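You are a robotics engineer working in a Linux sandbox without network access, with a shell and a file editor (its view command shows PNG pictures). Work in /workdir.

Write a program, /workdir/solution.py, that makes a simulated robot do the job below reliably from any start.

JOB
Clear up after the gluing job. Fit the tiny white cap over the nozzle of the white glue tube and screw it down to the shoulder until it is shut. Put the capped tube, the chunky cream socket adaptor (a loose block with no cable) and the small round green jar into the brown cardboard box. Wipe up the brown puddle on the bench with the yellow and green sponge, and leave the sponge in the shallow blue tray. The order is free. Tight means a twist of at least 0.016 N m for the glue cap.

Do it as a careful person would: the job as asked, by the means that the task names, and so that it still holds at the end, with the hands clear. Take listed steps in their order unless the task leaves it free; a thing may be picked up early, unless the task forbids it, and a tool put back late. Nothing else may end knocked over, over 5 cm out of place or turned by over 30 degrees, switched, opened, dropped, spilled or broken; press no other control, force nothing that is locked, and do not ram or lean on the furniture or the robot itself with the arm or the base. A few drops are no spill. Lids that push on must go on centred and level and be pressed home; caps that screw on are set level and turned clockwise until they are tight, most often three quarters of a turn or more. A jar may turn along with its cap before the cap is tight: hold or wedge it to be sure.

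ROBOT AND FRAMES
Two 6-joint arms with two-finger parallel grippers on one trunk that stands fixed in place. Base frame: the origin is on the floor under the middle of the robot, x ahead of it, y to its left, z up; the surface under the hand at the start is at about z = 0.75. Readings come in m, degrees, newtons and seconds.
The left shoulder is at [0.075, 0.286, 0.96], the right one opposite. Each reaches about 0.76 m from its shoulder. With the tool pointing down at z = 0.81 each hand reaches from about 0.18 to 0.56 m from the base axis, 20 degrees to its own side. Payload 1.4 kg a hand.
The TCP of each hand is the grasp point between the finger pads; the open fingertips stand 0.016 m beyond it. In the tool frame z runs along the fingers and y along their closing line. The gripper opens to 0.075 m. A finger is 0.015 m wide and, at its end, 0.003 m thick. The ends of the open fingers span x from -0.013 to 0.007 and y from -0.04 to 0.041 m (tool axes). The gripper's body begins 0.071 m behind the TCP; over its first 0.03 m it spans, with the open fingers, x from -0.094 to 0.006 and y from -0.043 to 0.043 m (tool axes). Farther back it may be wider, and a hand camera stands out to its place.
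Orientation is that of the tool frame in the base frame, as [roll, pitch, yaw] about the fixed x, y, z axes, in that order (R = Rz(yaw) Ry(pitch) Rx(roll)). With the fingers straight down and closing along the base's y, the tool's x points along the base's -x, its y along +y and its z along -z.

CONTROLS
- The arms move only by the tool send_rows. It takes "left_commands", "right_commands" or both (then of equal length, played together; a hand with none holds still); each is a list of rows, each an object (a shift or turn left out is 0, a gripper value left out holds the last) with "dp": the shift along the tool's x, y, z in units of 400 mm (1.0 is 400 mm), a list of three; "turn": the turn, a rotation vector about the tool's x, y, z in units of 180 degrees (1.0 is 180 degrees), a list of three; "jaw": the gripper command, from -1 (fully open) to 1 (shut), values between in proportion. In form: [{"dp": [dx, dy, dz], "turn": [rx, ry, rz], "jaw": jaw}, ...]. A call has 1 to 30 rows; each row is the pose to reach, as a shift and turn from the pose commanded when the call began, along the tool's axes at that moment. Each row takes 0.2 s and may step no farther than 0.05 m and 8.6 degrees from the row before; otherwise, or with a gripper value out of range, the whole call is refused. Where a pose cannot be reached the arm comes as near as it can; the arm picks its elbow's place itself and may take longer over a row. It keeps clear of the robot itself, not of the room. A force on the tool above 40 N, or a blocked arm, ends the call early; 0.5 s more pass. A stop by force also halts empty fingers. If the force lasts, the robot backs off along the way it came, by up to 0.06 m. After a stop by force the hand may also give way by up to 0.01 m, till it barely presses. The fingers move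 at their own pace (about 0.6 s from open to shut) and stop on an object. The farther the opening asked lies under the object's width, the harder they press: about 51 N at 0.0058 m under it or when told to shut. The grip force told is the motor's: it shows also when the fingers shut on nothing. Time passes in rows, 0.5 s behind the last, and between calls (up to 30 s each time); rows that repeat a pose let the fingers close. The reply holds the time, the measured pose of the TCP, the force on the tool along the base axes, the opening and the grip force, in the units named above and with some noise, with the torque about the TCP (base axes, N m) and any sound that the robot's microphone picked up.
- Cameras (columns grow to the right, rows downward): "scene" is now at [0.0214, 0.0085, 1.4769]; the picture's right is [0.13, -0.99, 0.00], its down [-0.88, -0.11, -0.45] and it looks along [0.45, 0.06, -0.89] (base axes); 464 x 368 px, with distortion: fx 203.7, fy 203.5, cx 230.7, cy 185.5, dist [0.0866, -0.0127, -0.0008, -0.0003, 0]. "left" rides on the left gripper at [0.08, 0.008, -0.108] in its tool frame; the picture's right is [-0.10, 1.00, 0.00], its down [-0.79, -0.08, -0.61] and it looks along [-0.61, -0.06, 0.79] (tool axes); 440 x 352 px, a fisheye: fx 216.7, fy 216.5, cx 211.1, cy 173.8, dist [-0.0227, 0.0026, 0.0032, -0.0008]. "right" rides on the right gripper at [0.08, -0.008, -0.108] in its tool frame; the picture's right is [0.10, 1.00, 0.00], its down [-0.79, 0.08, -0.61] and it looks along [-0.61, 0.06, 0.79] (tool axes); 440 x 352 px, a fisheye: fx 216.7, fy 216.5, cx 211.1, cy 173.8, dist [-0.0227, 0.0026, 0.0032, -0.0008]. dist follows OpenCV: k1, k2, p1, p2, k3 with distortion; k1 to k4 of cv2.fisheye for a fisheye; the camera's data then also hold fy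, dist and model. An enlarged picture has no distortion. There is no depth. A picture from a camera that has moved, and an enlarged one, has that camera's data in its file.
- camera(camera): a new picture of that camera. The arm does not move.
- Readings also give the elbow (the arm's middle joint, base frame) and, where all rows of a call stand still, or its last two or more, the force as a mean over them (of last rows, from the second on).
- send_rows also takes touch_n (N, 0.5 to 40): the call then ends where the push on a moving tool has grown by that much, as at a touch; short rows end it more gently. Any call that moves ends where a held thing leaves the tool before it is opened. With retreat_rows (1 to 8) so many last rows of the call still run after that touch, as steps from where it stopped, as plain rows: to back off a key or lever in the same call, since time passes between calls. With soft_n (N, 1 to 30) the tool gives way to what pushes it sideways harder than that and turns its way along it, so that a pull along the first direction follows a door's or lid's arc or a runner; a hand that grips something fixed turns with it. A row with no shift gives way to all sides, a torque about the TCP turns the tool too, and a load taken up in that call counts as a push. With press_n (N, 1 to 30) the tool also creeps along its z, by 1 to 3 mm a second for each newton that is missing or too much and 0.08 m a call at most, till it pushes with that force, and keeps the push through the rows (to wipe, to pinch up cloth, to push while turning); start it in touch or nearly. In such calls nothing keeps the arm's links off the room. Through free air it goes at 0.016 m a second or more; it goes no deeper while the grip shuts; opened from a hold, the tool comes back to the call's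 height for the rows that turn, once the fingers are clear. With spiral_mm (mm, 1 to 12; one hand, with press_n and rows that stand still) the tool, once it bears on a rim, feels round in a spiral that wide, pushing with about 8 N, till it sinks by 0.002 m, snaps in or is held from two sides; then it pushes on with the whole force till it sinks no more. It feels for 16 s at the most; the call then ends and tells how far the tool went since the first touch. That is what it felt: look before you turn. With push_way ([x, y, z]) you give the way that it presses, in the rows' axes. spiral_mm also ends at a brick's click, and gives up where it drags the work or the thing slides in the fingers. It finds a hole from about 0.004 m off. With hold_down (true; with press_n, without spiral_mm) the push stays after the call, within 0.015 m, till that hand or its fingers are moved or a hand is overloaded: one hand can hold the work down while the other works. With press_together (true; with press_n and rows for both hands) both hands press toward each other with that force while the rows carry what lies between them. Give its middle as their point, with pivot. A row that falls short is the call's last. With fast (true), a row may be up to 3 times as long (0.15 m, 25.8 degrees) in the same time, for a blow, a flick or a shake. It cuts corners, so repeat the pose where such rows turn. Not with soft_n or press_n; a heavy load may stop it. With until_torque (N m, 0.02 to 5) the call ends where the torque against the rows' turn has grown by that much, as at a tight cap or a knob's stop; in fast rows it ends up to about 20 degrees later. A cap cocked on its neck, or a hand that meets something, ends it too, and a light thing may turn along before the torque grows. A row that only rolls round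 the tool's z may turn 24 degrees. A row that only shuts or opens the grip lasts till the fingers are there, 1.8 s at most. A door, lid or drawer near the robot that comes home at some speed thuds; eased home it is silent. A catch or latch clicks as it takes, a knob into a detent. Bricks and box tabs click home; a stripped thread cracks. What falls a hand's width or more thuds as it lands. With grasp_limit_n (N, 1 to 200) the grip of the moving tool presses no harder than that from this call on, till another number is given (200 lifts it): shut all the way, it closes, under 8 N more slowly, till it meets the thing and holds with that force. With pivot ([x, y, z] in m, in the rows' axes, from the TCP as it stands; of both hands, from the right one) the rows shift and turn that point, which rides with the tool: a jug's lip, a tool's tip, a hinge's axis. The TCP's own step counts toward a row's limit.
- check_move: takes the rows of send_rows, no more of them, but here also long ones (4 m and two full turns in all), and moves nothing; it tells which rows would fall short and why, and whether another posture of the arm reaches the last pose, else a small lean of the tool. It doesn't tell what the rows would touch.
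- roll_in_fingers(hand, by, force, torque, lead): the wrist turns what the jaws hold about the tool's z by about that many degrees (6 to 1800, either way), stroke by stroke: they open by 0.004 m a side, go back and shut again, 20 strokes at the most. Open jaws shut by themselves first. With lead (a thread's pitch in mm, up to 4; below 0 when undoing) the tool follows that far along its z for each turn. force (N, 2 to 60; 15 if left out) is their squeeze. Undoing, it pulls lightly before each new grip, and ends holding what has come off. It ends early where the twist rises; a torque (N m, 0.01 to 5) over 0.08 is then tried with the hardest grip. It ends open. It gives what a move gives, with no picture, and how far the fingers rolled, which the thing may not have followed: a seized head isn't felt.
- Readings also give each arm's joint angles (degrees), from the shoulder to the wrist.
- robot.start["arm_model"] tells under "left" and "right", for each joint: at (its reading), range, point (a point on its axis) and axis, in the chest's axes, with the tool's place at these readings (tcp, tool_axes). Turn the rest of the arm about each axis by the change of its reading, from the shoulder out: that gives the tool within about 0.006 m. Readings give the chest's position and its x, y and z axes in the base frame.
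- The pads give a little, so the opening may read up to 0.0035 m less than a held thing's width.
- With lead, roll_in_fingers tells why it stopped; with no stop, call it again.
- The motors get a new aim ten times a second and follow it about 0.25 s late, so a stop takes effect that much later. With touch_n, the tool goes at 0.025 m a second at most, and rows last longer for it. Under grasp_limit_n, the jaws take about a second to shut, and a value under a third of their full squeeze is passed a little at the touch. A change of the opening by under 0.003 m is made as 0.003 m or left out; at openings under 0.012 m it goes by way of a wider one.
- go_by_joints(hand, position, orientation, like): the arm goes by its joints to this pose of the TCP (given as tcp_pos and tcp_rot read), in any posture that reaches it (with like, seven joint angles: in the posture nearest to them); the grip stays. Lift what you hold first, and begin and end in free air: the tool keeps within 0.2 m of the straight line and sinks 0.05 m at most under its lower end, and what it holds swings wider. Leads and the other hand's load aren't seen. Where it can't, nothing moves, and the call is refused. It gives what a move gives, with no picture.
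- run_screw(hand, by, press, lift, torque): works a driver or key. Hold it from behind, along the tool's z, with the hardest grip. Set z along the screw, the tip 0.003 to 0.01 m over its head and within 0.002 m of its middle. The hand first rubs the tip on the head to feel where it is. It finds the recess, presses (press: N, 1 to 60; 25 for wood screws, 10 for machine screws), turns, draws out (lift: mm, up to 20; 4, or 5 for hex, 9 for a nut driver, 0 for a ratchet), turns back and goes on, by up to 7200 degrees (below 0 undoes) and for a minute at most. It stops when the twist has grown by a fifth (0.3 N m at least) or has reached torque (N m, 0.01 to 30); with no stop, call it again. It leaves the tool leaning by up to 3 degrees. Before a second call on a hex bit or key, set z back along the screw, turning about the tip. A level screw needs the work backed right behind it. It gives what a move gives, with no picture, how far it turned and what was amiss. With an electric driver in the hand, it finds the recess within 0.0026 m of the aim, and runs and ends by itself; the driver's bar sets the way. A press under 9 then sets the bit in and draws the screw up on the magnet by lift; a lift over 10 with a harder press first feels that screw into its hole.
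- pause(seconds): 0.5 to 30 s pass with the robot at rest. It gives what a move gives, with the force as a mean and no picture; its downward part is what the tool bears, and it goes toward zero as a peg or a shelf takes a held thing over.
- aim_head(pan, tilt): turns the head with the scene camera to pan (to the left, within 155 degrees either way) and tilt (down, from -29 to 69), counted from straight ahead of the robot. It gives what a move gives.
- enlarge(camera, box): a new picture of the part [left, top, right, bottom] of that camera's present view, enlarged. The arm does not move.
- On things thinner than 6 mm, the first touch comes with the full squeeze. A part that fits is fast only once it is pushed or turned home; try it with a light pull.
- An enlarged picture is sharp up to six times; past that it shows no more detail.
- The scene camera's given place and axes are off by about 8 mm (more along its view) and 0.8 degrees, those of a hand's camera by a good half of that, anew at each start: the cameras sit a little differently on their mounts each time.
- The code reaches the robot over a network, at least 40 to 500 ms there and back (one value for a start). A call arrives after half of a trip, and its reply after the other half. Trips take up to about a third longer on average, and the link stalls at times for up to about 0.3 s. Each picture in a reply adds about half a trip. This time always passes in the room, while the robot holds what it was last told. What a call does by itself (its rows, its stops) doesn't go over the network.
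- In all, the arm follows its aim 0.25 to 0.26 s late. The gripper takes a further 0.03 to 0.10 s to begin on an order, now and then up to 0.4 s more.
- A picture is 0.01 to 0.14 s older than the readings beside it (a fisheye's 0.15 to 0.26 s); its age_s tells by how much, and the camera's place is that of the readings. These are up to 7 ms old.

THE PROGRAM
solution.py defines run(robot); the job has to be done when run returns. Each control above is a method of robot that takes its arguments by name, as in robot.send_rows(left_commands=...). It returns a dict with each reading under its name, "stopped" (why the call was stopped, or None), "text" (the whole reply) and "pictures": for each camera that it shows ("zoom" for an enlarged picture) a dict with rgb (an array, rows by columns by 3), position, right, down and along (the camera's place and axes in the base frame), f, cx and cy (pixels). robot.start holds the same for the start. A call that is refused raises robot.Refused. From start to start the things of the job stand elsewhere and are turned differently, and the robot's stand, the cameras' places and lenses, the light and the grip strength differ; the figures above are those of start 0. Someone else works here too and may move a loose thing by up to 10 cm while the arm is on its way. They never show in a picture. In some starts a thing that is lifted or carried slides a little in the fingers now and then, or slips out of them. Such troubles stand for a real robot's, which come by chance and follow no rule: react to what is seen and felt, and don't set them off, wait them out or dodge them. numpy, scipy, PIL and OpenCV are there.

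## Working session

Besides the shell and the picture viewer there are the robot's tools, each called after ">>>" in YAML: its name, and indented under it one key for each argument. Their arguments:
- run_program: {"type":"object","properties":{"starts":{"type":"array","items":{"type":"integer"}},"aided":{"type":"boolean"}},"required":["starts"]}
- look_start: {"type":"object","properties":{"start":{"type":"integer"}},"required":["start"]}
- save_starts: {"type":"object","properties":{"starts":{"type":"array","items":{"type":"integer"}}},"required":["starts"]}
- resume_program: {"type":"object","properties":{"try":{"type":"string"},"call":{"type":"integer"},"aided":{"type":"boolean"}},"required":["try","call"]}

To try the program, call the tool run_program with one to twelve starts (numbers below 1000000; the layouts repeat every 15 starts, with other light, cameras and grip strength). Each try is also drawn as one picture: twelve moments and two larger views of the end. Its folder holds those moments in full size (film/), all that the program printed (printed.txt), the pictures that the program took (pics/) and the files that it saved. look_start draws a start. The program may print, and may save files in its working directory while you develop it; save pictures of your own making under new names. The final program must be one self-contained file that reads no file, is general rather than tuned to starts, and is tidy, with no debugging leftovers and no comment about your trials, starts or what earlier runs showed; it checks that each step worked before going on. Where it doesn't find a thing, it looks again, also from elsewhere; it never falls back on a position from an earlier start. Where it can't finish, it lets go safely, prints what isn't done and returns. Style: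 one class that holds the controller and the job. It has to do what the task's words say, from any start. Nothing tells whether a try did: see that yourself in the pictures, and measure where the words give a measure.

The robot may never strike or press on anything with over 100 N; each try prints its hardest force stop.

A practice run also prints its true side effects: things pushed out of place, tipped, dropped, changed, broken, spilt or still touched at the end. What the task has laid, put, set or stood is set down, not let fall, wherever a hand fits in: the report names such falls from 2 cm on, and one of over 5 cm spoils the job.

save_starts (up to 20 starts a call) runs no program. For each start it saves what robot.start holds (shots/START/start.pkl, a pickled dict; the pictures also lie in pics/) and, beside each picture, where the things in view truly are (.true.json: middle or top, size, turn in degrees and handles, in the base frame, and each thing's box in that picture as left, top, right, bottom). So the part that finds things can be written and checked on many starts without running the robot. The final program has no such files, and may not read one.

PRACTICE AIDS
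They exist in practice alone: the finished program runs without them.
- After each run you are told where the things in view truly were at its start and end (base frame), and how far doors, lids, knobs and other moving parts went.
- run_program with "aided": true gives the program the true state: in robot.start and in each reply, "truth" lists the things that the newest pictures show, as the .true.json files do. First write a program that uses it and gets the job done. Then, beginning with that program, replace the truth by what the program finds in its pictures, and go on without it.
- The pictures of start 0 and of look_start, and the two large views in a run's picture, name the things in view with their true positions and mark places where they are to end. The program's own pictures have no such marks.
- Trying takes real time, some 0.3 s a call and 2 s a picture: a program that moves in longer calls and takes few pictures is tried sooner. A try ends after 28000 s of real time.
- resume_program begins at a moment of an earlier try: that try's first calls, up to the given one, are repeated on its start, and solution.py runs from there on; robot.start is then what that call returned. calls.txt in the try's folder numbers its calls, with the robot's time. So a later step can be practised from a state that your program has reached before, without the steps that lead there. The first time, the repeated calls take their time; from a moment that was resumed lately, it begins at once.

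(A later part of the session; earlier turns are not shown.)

>>> run_program:
  starts: [70,71,72,73,74,75,76,77,78,79,80,81]

```text
start 70: the program ran to its end; ended at 552 s after 336 calls; force stops 0; side effects: none; picture: runs/058_start70/film.png
truly, at the start (base frame, m): screen glue tube middle [0.5, -0.059, 0.796], turned 89.0 degrees; box for repaired phones middle [0.465, 0.361, 0.78], turned 94.0 degrees; cream socket adaptor middle [0.5, -0.064, 0.769], turned 90.0 degrees; flux jar middle [0.52, 0.07, 0.762], turned 90.0 degrees; sponge middle [0.413, -0.347, 0.766]; parts tray top [0.52, -0.29, 0.751], turned 88.0 degrees; parts tray middle [0.52, -0.29, 0.759], turned 90.0 degrees; green flux lid middle [0.52, 0.07, 0.771], turned 90.0 degrees; hot air heat knob middle [0.569, -0.402, 0.808], turned to -0.0 degrees (shut -120.0, open 120.0); yellow screwdriver middle [0.613, -0.178, 0.756], turned 87.0 degrees; red screwdriver middle [0.636, -0.188, 0.756], turned 98.0 degrees; hot air station middle [0.645, -0.416, 0.817], turned -90.0 degrees; hot air station flex middle [0.613, -0.032, 0.757]; hot air station plug middle [0.61, 0.2, 0.783], turned 90.0 degrees; hot air handpiece middle [0.684, -0.338, 0.795], turned -180.0 degrees; grey phone battery middle [0.645, 0.05, 0.753], turned 172.0 degrees
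truly, at the end (base frame, m): screen glue tube middle [0.454, 0.317, 0.761], turned -177.0 degrees; box for repaired phones middle [0.465, 0.361, 0.78], turned 94.0 degrees; cream socket adaptor middle [0.432, 0.395, 0.772], turned -175.0 degrees; flux jar middle [0.504, 0.409, 0.765], turned 113.0 degrees; sponge middle [0.517, -0.29, 0.768]; parts tray top [0.519, -0.29, 0.751], turned 88.0 degrees; green flux lid middle [0.504, 0.409, 0.774], turned 113.0 degrees; hot air heat knob middle [0.569, -0.402, 0.808], turned to -0.0 degrees (shut -120.0, open 120.0); black phone charger middle [0.61, 0.394, 0.792], turned 90.0 degrees; soldering station plug middle [0.61, 0.491, 0.783], turned 90.0 degrees
truly, parts that move: hot air heat knob turns from -120 (shut) to 120 (open) degrees: -0 at the start, -0 to -0 on the way, -0 at the end; hot air switch turns from 12 (shut) to -12 (open) degrees: 12 at the start, 12 to 12 on the way, 12 at the end; iron heat knob turns from -120 (shut) to 120 (open) degrees: 0 at the start, 0 to 0 on the way, 0 at the end; soldering station switch turns from 12 (shut) to -12 (open) degrees: 12 at the start, 12 to 12 on the way, 12 at the end

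start 71: the program ran to its end; ended at 512 s after 310 calls; force stops 0; side effects: none; picture: runs/058_start71/film.png
truly, at the start (base frame, m): screen glue tube middle [0.45, -0.059, 0.796], turned 89.0 degrees; box for repaired phones middle [0.386, 0.237, 0.78], turned -121.0 degrees; cream socket adaptor middle [0.45, -0.064, 0.769], turned 90.0 degrees; flux jar middle [0.47, 0.07, 0.762], turned 90.0 degrees; sponge middle [0.289, -0.311, 0.766]; parts tray top [0.429, -0.399, 0.751], turned 58.0 degrees; green flux lid middle [0.47, 0.07, 0.771], turned 90.0 degrees; parts tray middle [0.429, -0.399, 0.759], turned 60.0 degrees; hot air heat knob middle [0.519, -0.402, 0.808], turned to -0.0 degrees (shut -120.0, open 120.0); yellow screwdriver middle [0.563, -0.178, 0.756], turned 87.0 degrees; hot air station flex middle [0.563, -0.032, 0.757]; hot air station plug middle [0.56, 0.2, 0.783], turned 90.0 degrees; hot air station middle [0.595, -0.416, 0.817], turned -90.0 degrees; red screwdriver middle [0.586, -0.188, 0.756], turned 98.0 degrees; grey phone battery middle [0.595, 0.05, 0.753], turned 172.0 degrees; hot air handpiece middle [0.634, -0.338, 0.795], turned -180.0 degrees
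truly, at the end (base frame, m): screen glue tube middle [0.397, 0.283, 0.761], turned 149.0 degrees; box for repaired phones middle [0.386, 0.237, 0.78], turned -121.0 degrees; cream socket adaptor middle [0.343, 0.213, 0.772], turned -120.0 degrees; flux jar middle [0.392, 0.179, 0.765], turned 33.0 degrees; sponge middle [0.43, -0.398, 0.768]; parts tray top [0.429, -0.399, 0.751], turned 58.0 degrees; parts tray middle [0.429, -0.399, 0.759], turned 60.0 degrees; hot air heat knob middle [0.519, -0.402, 0.808], turned to -0.0 degrees (shut -120.0, open 120.0); glue cap middle [0.449, 0.251, 0.769], turned -124.0 degrees; soldering station plug middle [0.56, 0.491, 0.783], turned 90.0 degrees; black phone charger middle [0.56, 0.394, 0.792], turned 90.0 degrees; green flux lid middle [0.392, 0.179, 0.774], turned 33.0 degrees; hot air station middle [0.595, -0.416, 0.817], turned -90.0 degrees; charging hub plug middle [0.56, 0.297, 0.783], turned 90.0 degrees
truly, parts that move: hot air heat knob turns from -120 (shut) to 120 (open) degrees: -0 at the start, -0 to -0 on the way, -0 at the end; hot air switch turns from 12 (shut) to -12 (open) degrees: 12 at the start, 12 to 12 on the way, 12 at the end; soldering station switch turns from 12 (shut) to -12 (open) degrees: 12 at the start, 12 to 12 on the way, 12 at the end

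start 72: the program ran to its end; ended at 530 s after 328 calls; force stops 0; side effects: none; picture: runs/058_start72/film.png
truly, at the start (base frame, m): screen glue tube middle [0.45, -0.109, 0.796], turned 89.0 degrees; box for repaired phones middle [0.344, 0.188, 0.78], turned 70.0 degrees; cream socket adaptor middle [0.45, -0.114, 0.769], turned 90.0 degrees; flux jar middle [0.47, 0.02, 0.762], turned 90.0 degrees; sponge middle [0.337, -0.417, 0.766]; parts tray top [0.47, -0.34, 0.751], turned 88.0 degrees; green flux lid middle [0.47, 0.02, 0.771], turned 90.0 degrees; parts tray middle [0.47, -0.34, 0.759], turned 90.0 degrees; hot air heat knob middle [0.519, -0.452, 0.808], turned to -0.0 degrees (shut -120.0, open 120.0); yellow screwdriver middle [0.563, -0.228, 0.756], turned 87.0 degrees; hot air station plug middle [0.56, 0.15, 0.783], turned 90.0 degrees; hot air station flex middle [0.563, -0.082, 0.757]; red screwdriver middle [0.586, -0.238, 0.756], turned 98.0 degrees; grey phone battery middle [0.595, 0.0, 0.753], turned 172.0 degrees; hot air station middle [0.595, -0.466, 0.817], turned -90.0 degrees; charging hub plug middle [0.56, 0.247, 0.783], turned 90.0 degrees
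truly, at the end (base frame, m): screen glue tube middle [0.348, 0.233, 0.761], turned 159.0 degrees; box for repaired phones middle [0.348, 0.188, 0.78], turned 71.0 degrees; cream socket adaptor middle [0.3, 0.16, 0.772], turned -19.0 degrees; flux jar middle [0.39, 0.171, 0.765], turned -20.0 degrees; sponge middle [0.471, -0.337, 0.768]; parts tray top [0.471, -0.34, 0.751], turned 88.0 degrees; hot air heat knob middle [0.519, -0.452, 0.808], turned to -0.0 degrees (shut -120.0, open 120.0); parts tray middle [0.471, -0.34, 0.759], turned 90.0 degrees; glue cap middle [0.406, 0.212, 0.769], turned 83.0 degrees; soldering station plug middle [0.56, 0.441, 0.783], turned 90.0 degrees; green flux lid middle [0.39, 0.171, 0.774], turned -20.0 degrees; black phone charger middle [0.56, 0.344, 0.792], turned 90.0 degrees; hot air station middle [0.595, -0.466, 0.817], turned -90.0 degrees; iron heat knob middle [0.557, 0.634, 0.78], turned to 0.0 degrees (shut -120.0, open 120.0)
truly, parts that move: hot air heat knob turns from -120 (shut) to 120 (open) degrees: -0 at the start, -0 to -0 on the way, -0 at the end; soldering station switch turns from 12 (shut) to -12 (open) degrees: 12 at the start, 12 to 12 on the way, 12 at the end; iron heat knob turns from -120 (shut) to 120 (open) degrees: 0 at the start, 0 to 0 on the way, 0 at the end; hot air switch turns from 12 (shut) to -12 (open) degrees: 12 at the start, 12 to 12 on the way, 12 at the end

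start 73: the program ran to its end; ended at 537 s after 298 calls; force stops 0; side effects: none; picture: runs/058_start73/film.png
truly, at the start (base frame, m): screen glue tube middle [0.45, -0.058, 0.796], turned 89.0 degrees; box for repaired phones middle [0.372, 0.37, 0.78], turned -16.0 degrees; cream socket adaptor middle [0.45, -0.064, 0.769], turned 90.0 degrees; flux jar middle [0.47, 0.07, 0.762], turned 90.0 degrees; sponge middle [0.386, -0.241, 0.766]; parts tray top [0.419, -0.391, 0.751], turned -45.0 degrees; green flux lid middle [0.47, 0.07, 0.771], turned 90.0 degrees; parts tray middle [0.419, -0.391, 0.759], turned -43.0 degrees; yellow screwdriver middle [0.563, -0.178, 0.756], turned 87.0 degrees; hot air heat knob middle [0.519, -0.402, 0.808], turned to -0.0 degrees (shut -120.0, open 120.0); hot air station plug middle [0.56, 0.2, 0.783], turned 90.0 degrees; hot air station flex middle [0.563, -0.032, 0.757]; red screwdriver middle [0.586, -0.188, 0.756], turned 98.0 degrees; grey phone battery middle [0.595, 0.05, 0.753], turned 172.0 degrees; hot air switch middle [0.524, -0.445, 0.807], turned to 12.0 degrees (shut 12.0, open -12.0); charging hub plug middle [0.56, 0.297, 0.783], turned 90.0 degrees
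truly, at the end (base frame, m): screen glue tube middle [0.325, 0.368, 0.761], turned -106.0 degrees; box for repaired phones middle [0.372, 0.37, 0.78], turned -16.0 degrees; cream socket adaptor middle [0.402, 0.386, 0.772], turned 162.0 degrees; flux jar middle [0.401, 0.323, 0.765], turned -76.0 degrees; sponge middle [0.421, -0.392, 0.768]; parts tray top [0.419, -0.391, 0.751], turned -45.0 degrees; glue cap middle [0.341, 0.427, 0.769], turned 176.0 degrees; green flux lid middle [0.401, 0.323, 0.774], turned -76.0 degrees; parts tray middle [0.419, -0.391, 0.759], turned -43.0 degrees; hot air heat knob middle [0.519, -0.402, 0.808], turned to -0.0 degrees (shut -120.0, open 120.0); soldering station plug middle [0.56, 0.491, 0.783], turned 90.0 degrees; black phone charger middle [0.56, 0.394, 0.792], turned 90.0 degrees; charging hub plug middle [0.56, 0.297, 0.783], turned 90.0 degrees; hot air station middle [0.595, -0.416, 0.817], turned -90.0 degrees
truly, parts that move: hot air heat knob turns from -120 (shut) to 120 (open) degrees: -0 at the start, -0 to -0 on the way, -0 at the end; hot air switch turns from 12 (shut) to -12 (open) degrees: 12 at the start, 12 to 12 on the way, 12 at the end; soldering station switch turns from 12 (shut) to -12 (open) degrees: 12 at the start, 12 to 12 on the way, 12 at the end; iron heat knob turns from -120 (shut) to 120 (open) degrees: 0 at the start, 0 to 0 on the way, 0 at the end

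start 74: the program ran to its end; ended at 524 s after 300 calls; force stops 0; side effects: none; picture: runs/058_start74/film.png
truly, at the start (base frame, m): screen glue tube middle [0.5, -0.058, 0.796], turned 89.0 degrees; box for repaired phones middle [0.4, 0.259, 0.78], turned 151.0 degrees; cream socket adaptor middle [0.5, -0.064, 0.769], turned 90.0 degrees; flux jar middle [0.52, 0.07, 0.762], turned 90.0 degrees; sponge middle [0.449, -0.264, 0.766]; parts tray top [0.473, -0.403, 0.751], turned 162.0 degrees; parts tray middle [0.473, -0.403, 0.759], turned 164.0 degrees; green flux lid middle [0.52, 0.07, 0.771], turned 90.0 degrees; hot air heat knob middle [0.569, -0.402, 0.808], turned to -0.0 degrees (shut -120.0, open 120.0); yellow screwdriver middle [0.613, -0.178, 0.756], turned 87.0 degrees; red screwdriver middle [0.636, -0.188, 0.756], turned 98.0 degrees; hot air station middle [0.645, -0.416, 0.817], turned -90.0 degrees; hot air station plug middle [0.61, 0.2, 0.783], turned 90.0 degrees; hot air station flex middle [0.613, -0.032, 0.757]; hot air handpiece middle [0.684, -0.338, 0.795], turned -180.0 degrees; grey phone battery middle [0.645, 0.05, 0.753], turned 172.0 degrees
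truly, at the end (base frame, m): screen glue tube middle [0.355, 0.266, 0.761], turned -120.0 degrees; box for repaired phones middle [0.4, 0.259, 0.78], turned 151.0 degrees; cream socket adaptor middle [0.43, 0.267, 0.772], turned 151.0 degrees; flux jar middle [0.411, 0.211, 0.765], turned -92.0 degrees; sponge middle [0.474, -0.406, 0.768]; parts tray top [0.473, -0.404, 0.751], turned 162.0 degrees; parts tray middle [0.473, -0.404, 0.759], turned 164.0 degrees; green flux lid middle [0.411, 0.211, 0.774], turned -92.0 degrees; hot air heat knob middle [0.569, -0.402, 0.808], turned to -0.0 degrees (shut -120.0, open 120.0); soldering station plug middle [0.61, 0.491, 0.783], turned 90.0 degrees; black phone charger middle [0.61, 0.394, 0.792], turned 90.0 degrees
truly, parts that move: hot air heat knob turns from -120 (shut) to 120 (open) degrees: -0 at the start, -0 to -0 on the way, -0 at the end; hot air switch turns from 12 (shut) to -12 (open) degrees: 12 at the start, 12 to 12 on the way, 12 at the end

start 75: the program ran to its end; ended at 504 s after 297 calls; force stops 0; side effects: none; picture: runs/058_start75/film.png
truly, at the start (base frame, m): screen glue tube middle [0.5, -0.059, 0.796], turned 89.0 degrees; box for repaired phones middle [0.429, 0.378, 0.78], turned 37.0 degrees; cream socket adaptor middle [0.5, -0.064, 0.769], turned 90.0 degrees; flux jar middle [0.52, 0.07, 0.762], turned 90.0 degrees; sponge middle [0.402, -0.338, 0.766]; parts tray top [0.52, -0.29, 0.751], turned 88.0 degrees; parts tray middle [0.52, -0.29, 0.759], turned 90.0 degrees; green flux lid middle [0.52, 0.07, 0.771], turned 90.0 degrees; hot air heat knob middle [0.569, -0.402, 0.808], turned to -0.0 degrees (shut -120.0, open 120.0);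 yellow screwdriver middle [0.613, -0.178, 0.756], turned 87.0 degrees; red screwdriver middle [0.636, -0.188, 0.756], turned 98.0 degrees; hot air station middle [0.645, -0.416, 0.817], turned -90.0 degrees; hot air station plug middle [0.61, 0.2, 0.783], turned 90.0 degrees
truly, at the end (base frame, m): screen glue tube middle [0.454, 0.416, 0.761], turned 126.0 degrees; box for repaired phones middle [0.429, 0.378, 0.78], turned 37.0 degrees; cream socket adaptor middle [0.376, 0.372, 0.772], turned -144.0 degrees; flux jar middle [0.422, 0.319, 0.765], turned -49.0 degrees; sponge middle [0.519, -0.289, 0.768]; parts tray top [0.521, -0.29, 0.751], turned 88.0 degrees; green flux lid middle [0.422, 0.319, 0.774], turned -49.0 degrees; glue cap middle [0.49, 0.367, 0.769], turned 50.0 degrees; hot air heat knob middle [0.569, -0.402, 0.808], turned to -0.0 degrees (shut -120.0, open 120.0); soldering station plug middle [0.61, 0.491, 0.783], turned 90.0 degrees; black phone charger middle [0.61, 0.394, 0.792], turned 90.0 degrees; parts tray middle [0.521, -0.29, 0.759], turned 90.0 degrees
truly, parts that move: hot air heat knob turns from -120 (shut) to 120 (open) degrees: -0 at the start, -0 to -0 on the way, -0 at the end; hot air switch turns from 12 (shut) to -12 (open) degrees: 12 at the start, 12 to 12 on the way, 12 at the end; iron heat knob turns from -120 (shut) to 120 (open) degrees: 0 at the start, 0 to 0 on the way, 0 at the end; soldering station switch turns from 12 (shut) to -12 (open) degrees: 12 at the start, 12 to 12 on the way, 12 at the end

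start 76: the program ran to its end; ended at 561 s after 328 calls; force stops 0; side effects: none; picture: runs/058_start76/film.png
truly, at the start (base frame, m): screen glue tube middle [0.5, -0.109, 0.796], turned 89.0 degrees; box for repaired phones middle [0.427, 0.289, 0.78], turned 19.0 degrees; cream socket adaptor middle [0.5, -0.114, 0.769], turned 90.0 degrees; flux jar middle [0.52, 0.02, 0.762], turned 90.0 degrees; sponge middle [0.352, -0.317, 0.766]; parts tray top [0.42, -0.443, 0.751], turned 147.0 degrees; green flux lid middle [0.52, 0.02, 0.771], turned 90.0 degrees; parts tray middle [0.42, -0.443, 0.759], turned 149.0 degrees; yellow screwdriver middle [0.613, -0.228, 0.756], turned 87.0 degrees; hot air heat knob middle [0.569, -0.452, 0.808], turned to -0.0 degrees (shut -120.0, open 120.0); red screwdriver middle [0.636, -0.238, 0.756], turned 98.0 degrees; hot air station flex middle [0.613, -0.082, 0.757]; hot air station plug middle [0.61, 0.15, 0.783], turned 90.0 degrees; hot air station middle [0.645, -0.466, 0.817], turned -90.0 degrees; grey phone battery middle [0.645, 0.0, 0.753], turned 172.0 degrees
truly, at the end (base frame, m): screen glue tube middle [0.381, 0.291, 0.761], turned 107.0 degrees; box for repaired phones middle [0.427, 0.289, 0.78], turned 19.0 degrees; cream socket adaptor middle [0.45, 0.325, 0.772], turned 109.0 degrees; flux jar middle [0.472, 0.254, 0.765], turned -118.0 degrees; sponge middle [0.42, -0.445, 0.768]; parts tray top [0.42, -0.443, 0.751], turned 147.0 degrees; parts tray middle [0.42, -0.443, 0.759], turned 149.0 degrees; glue cap middle [0.399, 0.233, 0.769], turned 19.0 degrees; green flux lid middle [0.472, 0.254, 0.774], turned -118.0 degrees; hot air heat knob middle [0.569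, -0.452, 0.808], turned to -0.0 degrees (shut -120.0, open 120.0); soldering station plug middle [0.61, 0.441, 0.783], turned 90.0 degrees
truly, parts that move: hot air heat knob turns from -120 (shut) to 120 (open) degrees: -0 at the start, -0 to -0 on the way, -0 at the end; hot air switch turns from 12 (shut) to -12 (open) degrees: 12 at the start, 12 to 12 on the way, 12 at the end; iron heat knob turns from -120 (shut) to 120 (open) degrees: 0 at the start, 0 to 0 on the way, 0 at the end

start 77: the program ran to its end; ended at 548 s after 341 calls; force stops 0; side effects: none; picture: runs/058_start77/film.png
truly, at the start (base frame, m): screen glue tube middle [0.5, -0.058, 0.796], turned 89.0 degrees; box for repaired phones middle [0.44, 0.312, 0.78], turned 7.0 degrees; cream socket adaptor middle [0.5, -0.064, 0.769], turned 90.0 degrees; flux jar middle [0.52, 0.07, 0.762], turned 90.0 degrees; sponge middle [0.408, -0.319, 0.766]; parts tray top [0.52, -0.29, 0.751], turned 88.0 degrees; green flux lid middle [0.52, 0.07, 0.771], turned 90.0 degrees; parts tray middle [0.52, -0.29, 0.759], turned 90.0 degrees; yellow screwdriver middle [0.613, -0.178, 0.756], turned 87.0 degrees; hot air heat knob middle [0.569, -0.402, 0.808], turned to -0.0 degrees (shut -120.0, open 120.0); hot air station plug middle [0.61, 0.2, 0.783], turned 90.0 degrees; red screwdriver middle [0.636, -0.188, 0.756], turned 98.0 degrees; hot air station flex middle [0.613, -0.032, 0.757]
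truly, at the end (base frame, m): screen glue tube middle [0.482, 0.332, 0.761], turned 95.0 degrees; box for repaired phones middle [0.44, 0.312, 0.78], turned 7.0 degrees; cream socket adaptor middle [0.396, 0.336, 0.772], turned 96.0 degrees; flux jar middle [0.391, 0.258, 0.765], turned -60.0 degrees; sponge middle [0.518, -0.288, 0.768]; parts tray top [0.52, -0.29, 0.751], turned 88.0 degrees; green flux lid middle [0.391, 0.258, 0.774], turned -60.0 degrees; glue cap middle [0.488, 0.271, 0.769], turned -179.0 degrees; hot air heat knob middle [0.569, -0.402, 0.808], turned to -0.0 degrees (shut -120.0, open 120.0); parts tray middle [0.52, -0.29, 0.759], turned 90.0 degrees; soldering station plug middle [0.61, 0.491, 0.783], turned 90.0 degrees; black phone charger middle [0.61, 0.394, 0.792], turned 90.0 degrees
truly, parts that move: hot air heat knob turns from -120 (shut) to 120 (open) degrees: -0 at the start, -0 to -0 on the way, -0 at the end; hot air switch turns from 12 (shut) to -12 (open) degrees: 12 at the start, 12 to 12 on the way, 12 at the end; soldering station switch turns from 12 (shut) to -12 (open) degrees: 12 at the start, 12 to 12 on the way, 12 at the end; iron heat knob turns from -120 (shut) to 120 (open) degrees: 0 at the start, 0 to 0 on the way, 0 at the end

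start 78: the program ran to its end; ended at 594 s after 360 calls; force stops 0; side effects: none; picture: runs/058_start78/film.png
truly, at the start (base frame, m): screen glue tube middle [0.5, -0.059, 0.796], turned 89.0 degrees; box for repaired phones middle [0.432, 0.347, 0.78], turned -62.0 degrees; cream socket adaptor middle [0.5, -0.064, 0.769], turned 90.0 degrees; flux jar middle [0.52, 0.07, 0.762], turned 90.0 degrees; sponge middle [0.405, -0.278, 0.766]; parts tray top [0.52, -0.29, 0.751], turned 88.0 degrees; parts tray middle [0.52, -0.29, 0.759], turned 90.0 degrees; green flux lid middle [0.52, 0.07, 0.771], turned 90.0 degrees; hot air heat knob middle [0.569, -0.402, 0.808], turned to -0.0 degrees (shut -120.0, open 120.0); yellow screwdriver middle [0.613, -0.178, 0.756], turned 87.0 degrees; red screwdriver middle [0.636, -0.188, 0.756], turned 98.0 degrees; hot air station middle [0.645, -0.416, 0.817], turned -90.0 degrees; hot air station plug middle [0.61, 0.2, 0.783], turned 90.0 degrees; hot air station flex middle [0.613, -0.032, 0.757]
truly, at the end (base frame, m): screen glue tube middle [0.439, 0.3, 0.761], turned -153.0 degrees; box for repaired phones middle [0.432, 0.347, 0.78], turned -62.0 degrees; cream socket adaptor middle [0.395, 0.369, 0.772], turned 28.0 degrees; flux jar middle [0.452, 0.406, 0.765], turned 143.0 degrees; sponge middle [0.52, -0.289, 0.768]; parts tray top [0.519, -0.29, 0.751], turned 88.0 degrees; green flux lid middle [0.452, 0.406, 0.774], turned 143.0 degrees; glue cap middle [0.493, 0.329, 0.769], turned -70.0 degrees; hot air heat knob middle [0.569, -0.402, 0.808], turned to -0.0 degrees (shut -120.0, open 120.0); parts tray middle [0.519, -0.29, 0.759], turned 90.0 degrees; soldering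 station plug middle [0.61, 0.491, 0.783], turned 90.0 degrees; black phone charger middle [0.61, 0.394, 0.792], turned 90.0 degrees
truly, parts that move: hot air heat knob turns from -120 (shut) to 120 (open) degrees: -0 at the start, -0 to -0 on the way, -0 at the end; hot air switch turns from 12 (shut) to -12 (open) degrees: 12 at the start, 12 to 12 on the way, 12 at the end; iron heat knob turns from -120 (shut) to 120 (open) degrees: 0 at the start, 0 to 0 on the way, 0 at the end
Setback: the adaptor is not where it was

start 79: the program ran to its end; ended at 688 s after 386 calls; force stops 0; side effects: none; picture: runs/058_start79/film.png
truly, at the start (base frame, m): screen glue tube middle [0.5, -0.108, 0.796], turned 89.0 degrees; box for repaired phones middle [0.427, 0.25, 0.78], turned -78.0 degrees; cream socket adaptor middle [0.5, -0.114, 0.769], turned 90.0 degrees; flux jar middle [0.52, 0.02, 0.762], turned 90.0 degrees; sponge middle [0.41, -0.3, 0.766]; parts tray top [0.409, -0.42, 0.751], turned 15.0 degrees; parts tray middle [0.409, -0.42, 0.759], turned 17.0 degrees; green flux lid middle [0.52, 0.02, 0.771], turned 90.0 degrees; hot air heat knob middle [0.569, -0.452, 0.808], turned to -0.0 degrees (shut -120.0, open 120.0); yellow screwdriver middle [0.613, -0.228, 0.756], turned 87.0 degrees; red screwdriver middle [0.636, -0.238, 0.756], turned 98.0 degrees; hot air station plug middle [0.61, 0.15, 0.783], turned 90.0 degrees; hot air station flex middle [0.613, -0.082, 0.757]; hot air station middle [0.645, -0.466, 0.817], turned -90.0 degrees
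truly, at the end (base frame, m): screen glue tube middle [0.423, 0.204, 0.76], turned 13.0 degrees; box for repaired phones middle [0.427, 0.25, 0.78], turned -78.0 degrees; cream socket adaptor middle [0.395, 0.285, 0.772], turned 102.0 degrees; flux jar middle [0.453, 0.29, 0.765], turned 107.0 degrees; sponge middle [0.411, -0.417, 0.768]; parts tray top [0.409, -0.419, 0.751], turned 16.0 degrees; parts tray middle [0.409, -0.419, 0.759], turned 18.0 degrees; green flux lid middle [0.453, 0.29, 0.774], turned 107.0 degrees; hot air heat knob middle [0.569, -0.452, 0.808], turned to -0.0 degrees (shut -120.0, open 120.0); glue cap middle [0.482, 0.217, 0.769], turned 104.0 degrees
truly, parts that move: hot air heat knob turns from -120 (shut) to 120 (open) degrees: -0 at the start, -0 to -0 on the way, -0 at the end; hot air switch turns from 12 (shut) to -12 (open) degrees: 12 at the start, 12 to 12 on the way, 12 at the end; soldering station switch turns from 12 (shut) to -12 (open) degrees: 12 at the start, 12 to 12 on the way, 12 at the end; iron heat knob turns from -120 (shut) to 120 (open) degrees: 0 at the start, 0 to 0 on the way, 0 at the end
Setback: the right hand stopped: stopped in row 14 (right hand): the held thing left the tool; the commanded pose is now the measured one
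Setback: the adaptor is not where it was

start 80: the program ran to its end; ended at 550 s after 326 calls; force stops 0; side effects: none; picture: runs/058_start80/film.png
truly, at the start (base frame, m): screen glue tube middle [0.5, -0.058, 0.796], turned 89.0 degrees; box for repaired phones middle [0.391, 0.372, 0.78], turned 174.0 degrees; cream socket adaptor middle [0.5, -0.064, 0.769], turned 90.0 degrees; flux jar middle [0.52, 0.07, 0.762], turned 90.0 degrees; sponge middle [0.353, -0.268, 0.766]; parts tray top [0.476, -0.4, 0.751], turned -28.0 degrees; green flux lid middle [0.52, 0.07, 0.771], turned 90.0 degrees; parts tray middle [0.476, -0.4, 0.759], turned -26.0 degrees; yellow screwdriver middle [0.613, -0.178, 0.756], turned 87.0 degrees; hot air heat knob middle [0.569, -0.402, 0.808], turned to -0.0 degrees (shut -120.0, open 120.0); hot air station plug middle [0.61, 0.2, 0.783], turned 90.0 degrees; hot air station flex middle [0.613, -0.032, 0.757]; red screwdriver middle [0.636, -0.188, 0.756], turned 98.0 degrees
truly, at the end (base frame, m): screen glue tube middle [0.431, 0.357, 0.761], turned -98.0 degrees; box for repaired phones middle [0.391, 0.372, 0.78], turned 174.0 degrees; cream socket adaptor middle [0.349, 0.349, 0.772], turned -96.0 degrees; flux jar middle [0.349, 0.424, 0.765], turned 125.0 degrees; sponge middle [0.477, -0.404, 0.768]; parts tray top [0.476, -0.401, 0.751], turned -28.0 degrees; green flux lid middle [0.349, 0.424, 0.774], turned 125.0 degrees; glue cap middle [0.439, 0.418, 0.769], turned 173.0 degrees; parts tray middle [0.476, -0.401, 0.759], turned -26.0 degrees; hot air heat knob middle [0.569, -0.402, 0.808], turned to -0.0 degrees (shut -120.0, open 120.0); soldering station plug middle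 [0.61, 0.491, 0.783], turned 90.0 degrees; black phone charger middle [0.61, 0.394, 0.792], turned 90.0 degrees
truly, parts that move: hot air heat knob turns from -120 (shut) to 120 (open) degrees: -0 at the start, -0 to -0 on the way, -0 at the end; hot air switch turns from 12 (shut) to -12 (open) degrees: 12 at the start, 12 to 12 on the way, 12 at the end; iron heat knob turns from -120 (shut) to 120 (open) degrees: 0 at the start, 0 to 0 on the way, 0 at the end

start 81: the program ran to its end; ended at 616 s after 340 calls; force stops 0; side effects: none; picture: runs/058_start81/film.png
truly, at the start (base frame, m): screen glue tube middle [0.5, -0.058, 0.796], turned 89.0 degrees; box for repaired phones middle [0.424, 0.316, 0.78], turned -51.0 degrees; cream socket adaptor middle [0.5, -0.064, 0.769], turned 90.0 degrees; flux jar middle [0.52, 0.07, 0.762], turned 90.0 degrees; sponge middle [0.408, -0.378, 0.766]; parts tray top [0.506, -0.236, 0.751], turned -173.0 degrees; parts tray middle [0.506, -0.236, 0.759], turned -171.0 degrees; green flux lid middle [0.52, 0.07, 0.771], turned 90.0 degrees; yellow screwdriver middle [0.613, -0.178, 0.756], turned 87.0 degrees; hot air heat knob middle [0.569, -0.402, 0.808], turned to -0.0 degrees (shut -120.0, open 120.0); hot air station plug middle [0.61, 0.2, 0.783], turned 90.0 degrees; red screwdriver middle [0.636, -0.188, 0.756], turned 98.0 degrees; hot air station flex middle [0.613, -0.032, 0.757]
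truly, at the end (base frame, m): screen glue tube middle [0.441, 0.275, 0.761], turned -142.0 degrees; box for repaired phones middle [0.424, 0.316, 0.78], turned -51.0 degrees; cream socket adaptor middle [0.41, 0.362, 0.772], turned 128.0 degrees; flux jar middle [0.357, 0.32, 0.765], turned -107.0 degrees; sponge middle [0.512, -0.235, 0.768]; parts tray top [0.508, -0.236, 0.751], turned -173.0 degrees; green flux lid middle [0.357, 0.32, 0.774], turned -107.0 degrees; hot air heat knob middle [0.569, -0.402, 0.808], turned to -0.0 degrees (shut -120.0, open 120.0); soldering station plug middle [0.61, 0.491, 0.783], turned 90.0 degrees; black phone charger middle [0.61, 0.394, 0.792], turned 90.0 degrees
truly, parts that move: hot air heat knob turns from -120 (shut) to 120 (open) degrees: -0 at the start, -0 to -0 on the way, -0 at the end; hot air switch turns from 12 (shut) to -12 (open) degrees: 12 at the start, 12 to 12 on the way, 12 at the end; iron heat knob turns from -120 (shut) to 120 (open) degrees: 0 at the start, 0 to 0 on the way, 0 at the end
Setback: the left hand stopped: stopped in row 14 (left hand): the held thing left the tool; the commanded pose is now the measured one
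```

```bash
cd /workdir/dev; cp -r /workdir/dev /tmp/dev_058; python3 sm.py 058 | cut -c1-240
```

```text
058_start70 ('333', '552') GAUGE -0.3% R:spo R:tub L:tub R:cap s2.6 s1.5 s0.5 s1.1 w6.6:90 w9.9:70 w9.9:70 w9.9:70 w9.9:67* w9.9:24* w9.9:6* R:ada L:ada L:jar(4.5) | low {} | wet 0 packed [tube adaptor jar]
058_start71 ('307', '511') GAUGE 0.1% R:spo R:tub L:tub R:cap s0.5 s0.1 s0.3 s0.9 w7.0:90 w9.8:70 w9.8:70 w10.1:70 w10.1:64* w9.8:4* w9.8:8* L:ada L:jar | low {} | wet 0 packed [tube adaptor jar]
058_start72 ('325', '529') GAUGE -0.7% R:spo R:tub L:tub R:cap s0.9 s1.1 s0.4 s0.6 w7.1:90 w10.1:70 w10.1:70 w10.1:70 w10.1:69 w9.9:7* w9.9:8* w9.9:7* R:ada L:ada L:jar(8.1) | low {} | wet 0 packed [tube adaptor jar]
058_start73 ('295', '536') GAUGE -1.6% R:spo R:tub q0.37 L:tub R:cap s0.8 s0.6 s0.4 s0.2 w6.9:90 w9.9:70 w10.2:70 w10.2:70 w9.9:70 w9.9:6* w9.9:6* w9.9:6* L:ada L:jar | low {'SHOULDER': 0.5} | wet 0 packed [tube adaptor jar]
058_start74 ('297', '523') GAUGE -0.0% R:spo R:tub L:tub R:cap s0.9 s0.6 s1.0 s0.5 w6.6:90 w10.1:70 w10.1:70 w10.1:70 w10.1:63* w9.8:18* w9.8:17* L:ada L:jar | low {} | wet 0 packed [tube adaptor jar]
058_start75 ('294', '503') GAUGE -0.4% R:spo R:tub L:tub R:cap s0.5 s0.5 s0.4 s0.6 w7.0:90 w10.0:70 w10.0:70 w10.0:70 w10.0:70 w10.0:70 w10.0:14* w10.0:4* w10.0:5* L:ada L:jar | low {} | wet 0 packed [tube adaptor jar]
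058_start76 ('325', '561') GAUGE 1.4% R:spo R:tub L:tub R:cap s2.0 s0.6 s1.1 s0.6 w6.6:90 w9.8:70 w10.0:70 w10.2:70 w10.1:70 w9.8:50* w9.8:15* w9.8:14* R:ada L:ada L:jar | low {} | wet 0 packed [tube adaptor jar]
058_start77 ('338', '548') GAUGE -1.3% R:spo R:tub L:tub R:cap s0.5 s0.9 s1.1 s0.0 w5.8:90 w9.9:70 w9.9:70 w9.9:70 w9.9:66* w9.9:6* w9.9:23* R:ada L:ada L:jar | low {} | wet 0 packed [tube adaptor jar]
058_start78 ('357', '593') GAUGE -0.2% R:spo R:tub L:tub R:cap s0.6 s1.3 s1.4 s0.7 w7.2:90 w9.9:70 w9.8:70 w9.9:70 w9.9:70 w10.0:11* w9.9:3* w9.9:5* R:ada L:ada 
    !!#301 [attempt pack pick pick sight sight] the adaptor is not where it was
    L:ada L:jar(5.3) | low {} | wet 0 packed [tube adaptor jar]
058_start79 ('383', '687') GAUGE 0.6% R:spo R:tub 
    !!#79 [attempt close_tube within_reach put_on_bench travel glide play] the right hand stopped: stopped in row 14 (right hand): the held thing left 
    R:tub L:tub R:cap s0.8 s0.4 s0.7 s0.3 w8.6:90 w10.1:70 w10.1:70 w10.1:70 w10.1:70 w10.1:70 w9.7:18* w10.1:4* w10.1:5* R:ada L:ada 
    !!#322 [attempt pack pick pick sight sight] the adaptor is not where it was
    L:ada L:jar | low {'SHOULDER': 0.55} | wet 0 packed [tube adaptor jar]
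058_start80 ('323', '550') GAUGE -1.1% R:spo R:tub L:tub R:cap s0.7 s0.8 s0.9 s1.4 w7.0:90 w9.9:70 w9.9:70 w9.9:70 w9.9:65* w10.1:3* w9.9:8* R:ada L:ada L:jar(2.2) | low {} | wet 0 packed [tube adaptor jar]
058_start81 ('337', '615') GAUGE -1.5% R:spo R:tub L:tub 
    !!#114 [attempt close_tube present_tube travel glide play] the left hand stopped: stopped in row 14 (left hand): the held thing left th
    R:tub L:tub R:cap s0.8 s1.2 s1.4 s0.2 w6.5:89 w9.7:70 w9.7:70 w9.7:69* w9.7:63* w10.0:3* w10.0:5* L:ada L:jar | low {} | wet 0 packed [tube adaptor jar]
```

```bash
cd /workdir/runs; cat 058*/log.txt | grep TEXT | sed -E 's/[0-9.]+/N/g' | cut -c1-170 | sort | uniq -c | sort -rn | head -12; ls 058_start79/film | tr '\n' ' '; grep -h "torque grew" 058_start7[09]/log.txt | cut -c1-200
```

```text
     37     TEXT ['stopped in row N (right hand): the torque grew by the amount asked; the commanded pose is now the measured one']
      1     TEXT ['stopped in row N (right hand): the held thing left the tool; the commanded pose is now the measured one']
      1     TEXT ['heard: thud', 'stopped in row N (left hand): the held thing left the tool; the commanded pose is now the measured one']
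00_0s.png 01_31s.png 02_74s.png 03_101s.png 04_150s.png 05_179s.png 06_255s.png 07_300s.png 08_374s.png 09_464s.png 10_551s.png 11_688s.png #218 350s send r 10 at [ 384.7 -133.2  899.4] F [-1.0, 0.3, -0.4] L [ 379.3 -129.3  853.9] [0.1, 0.5, -0.4] w 0.0099 25.0 stopped in row 10 (right hand): the torque grew by the amount asked; the comma
    TEXT ['stopped in row 10 (right hand): the torque grew by the amount asked; the commanded pose is now the measured one']
#228 362s send r 10 at [ 384.2 -132.8  899.7] F [-4.8, -1.4, 0.2] L [ 379.1 -129.3  853.2] [-0.2, -0.3, -0.3] w 0.0099 17.1 stopped in row 5 (right hand): the torque grew by the amount asked; the comm
    TEXT ['stopped in row 5 (right hand): the torque grew by the amount asked; the commanded pose is now the measured one']
#237 372s send r 10 at [ 383.1 -132.7  898.9] F [0.7, 0.0, 0.2] L [ 378.4 -129.3  852.8] [0.7, 0.6, -0.3] w 0.0099 23.7 stopped in row 3 (right hand): the torque grew by the amount asked; the commande
    TEXT ['stopped in row 3 (right hand): the torque grew by the amount asked; the commanded pose is now the measured one']
#258 450s send r 10 at [ 380.8 -133.6  901. ] F [-0.3, -0.2, -0.5] L [ 378.1 -127.4  855.3] [0.0, 0.5, -1.0] w 0.0097 23.1 stopped in row 4 (right hand): the torque grew by the amount asked; the comma
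    TEXT ['stopped in row 4 (right hand): the torque grew by the amount asked; the commanded pose is now the measured one']
#265 458s send r 10 at [ 381.8 -133.1  899.4] F [-1.3, -0.4, -0.6] L [ 377.7 -126.9  854.7] [-1.0, 0.8, 0.0] w 0.0101 24.9 stopped in row 3 (right hand): the torque grew by the amount asked; the comma
    TEXT ['stopped in row 3 (right hand): the torque grew by the amount asked; the commanded pose is now the measured one']
#274 469s send r 10 at [ 380.8 -134.4  898.5] F [-2.7, -1.5, -0.5] L [ 377.1 -126.9  853.9] [0.0, 0.6, 1.2] w 0.0101 22.6 stopped in row 3 (right hand): the torque grew by the amount asked; the comman
    TEXT ['stopped in row 3 (right hand): the torque grew by the amount asked; the commanded pose is now the measured one']
```

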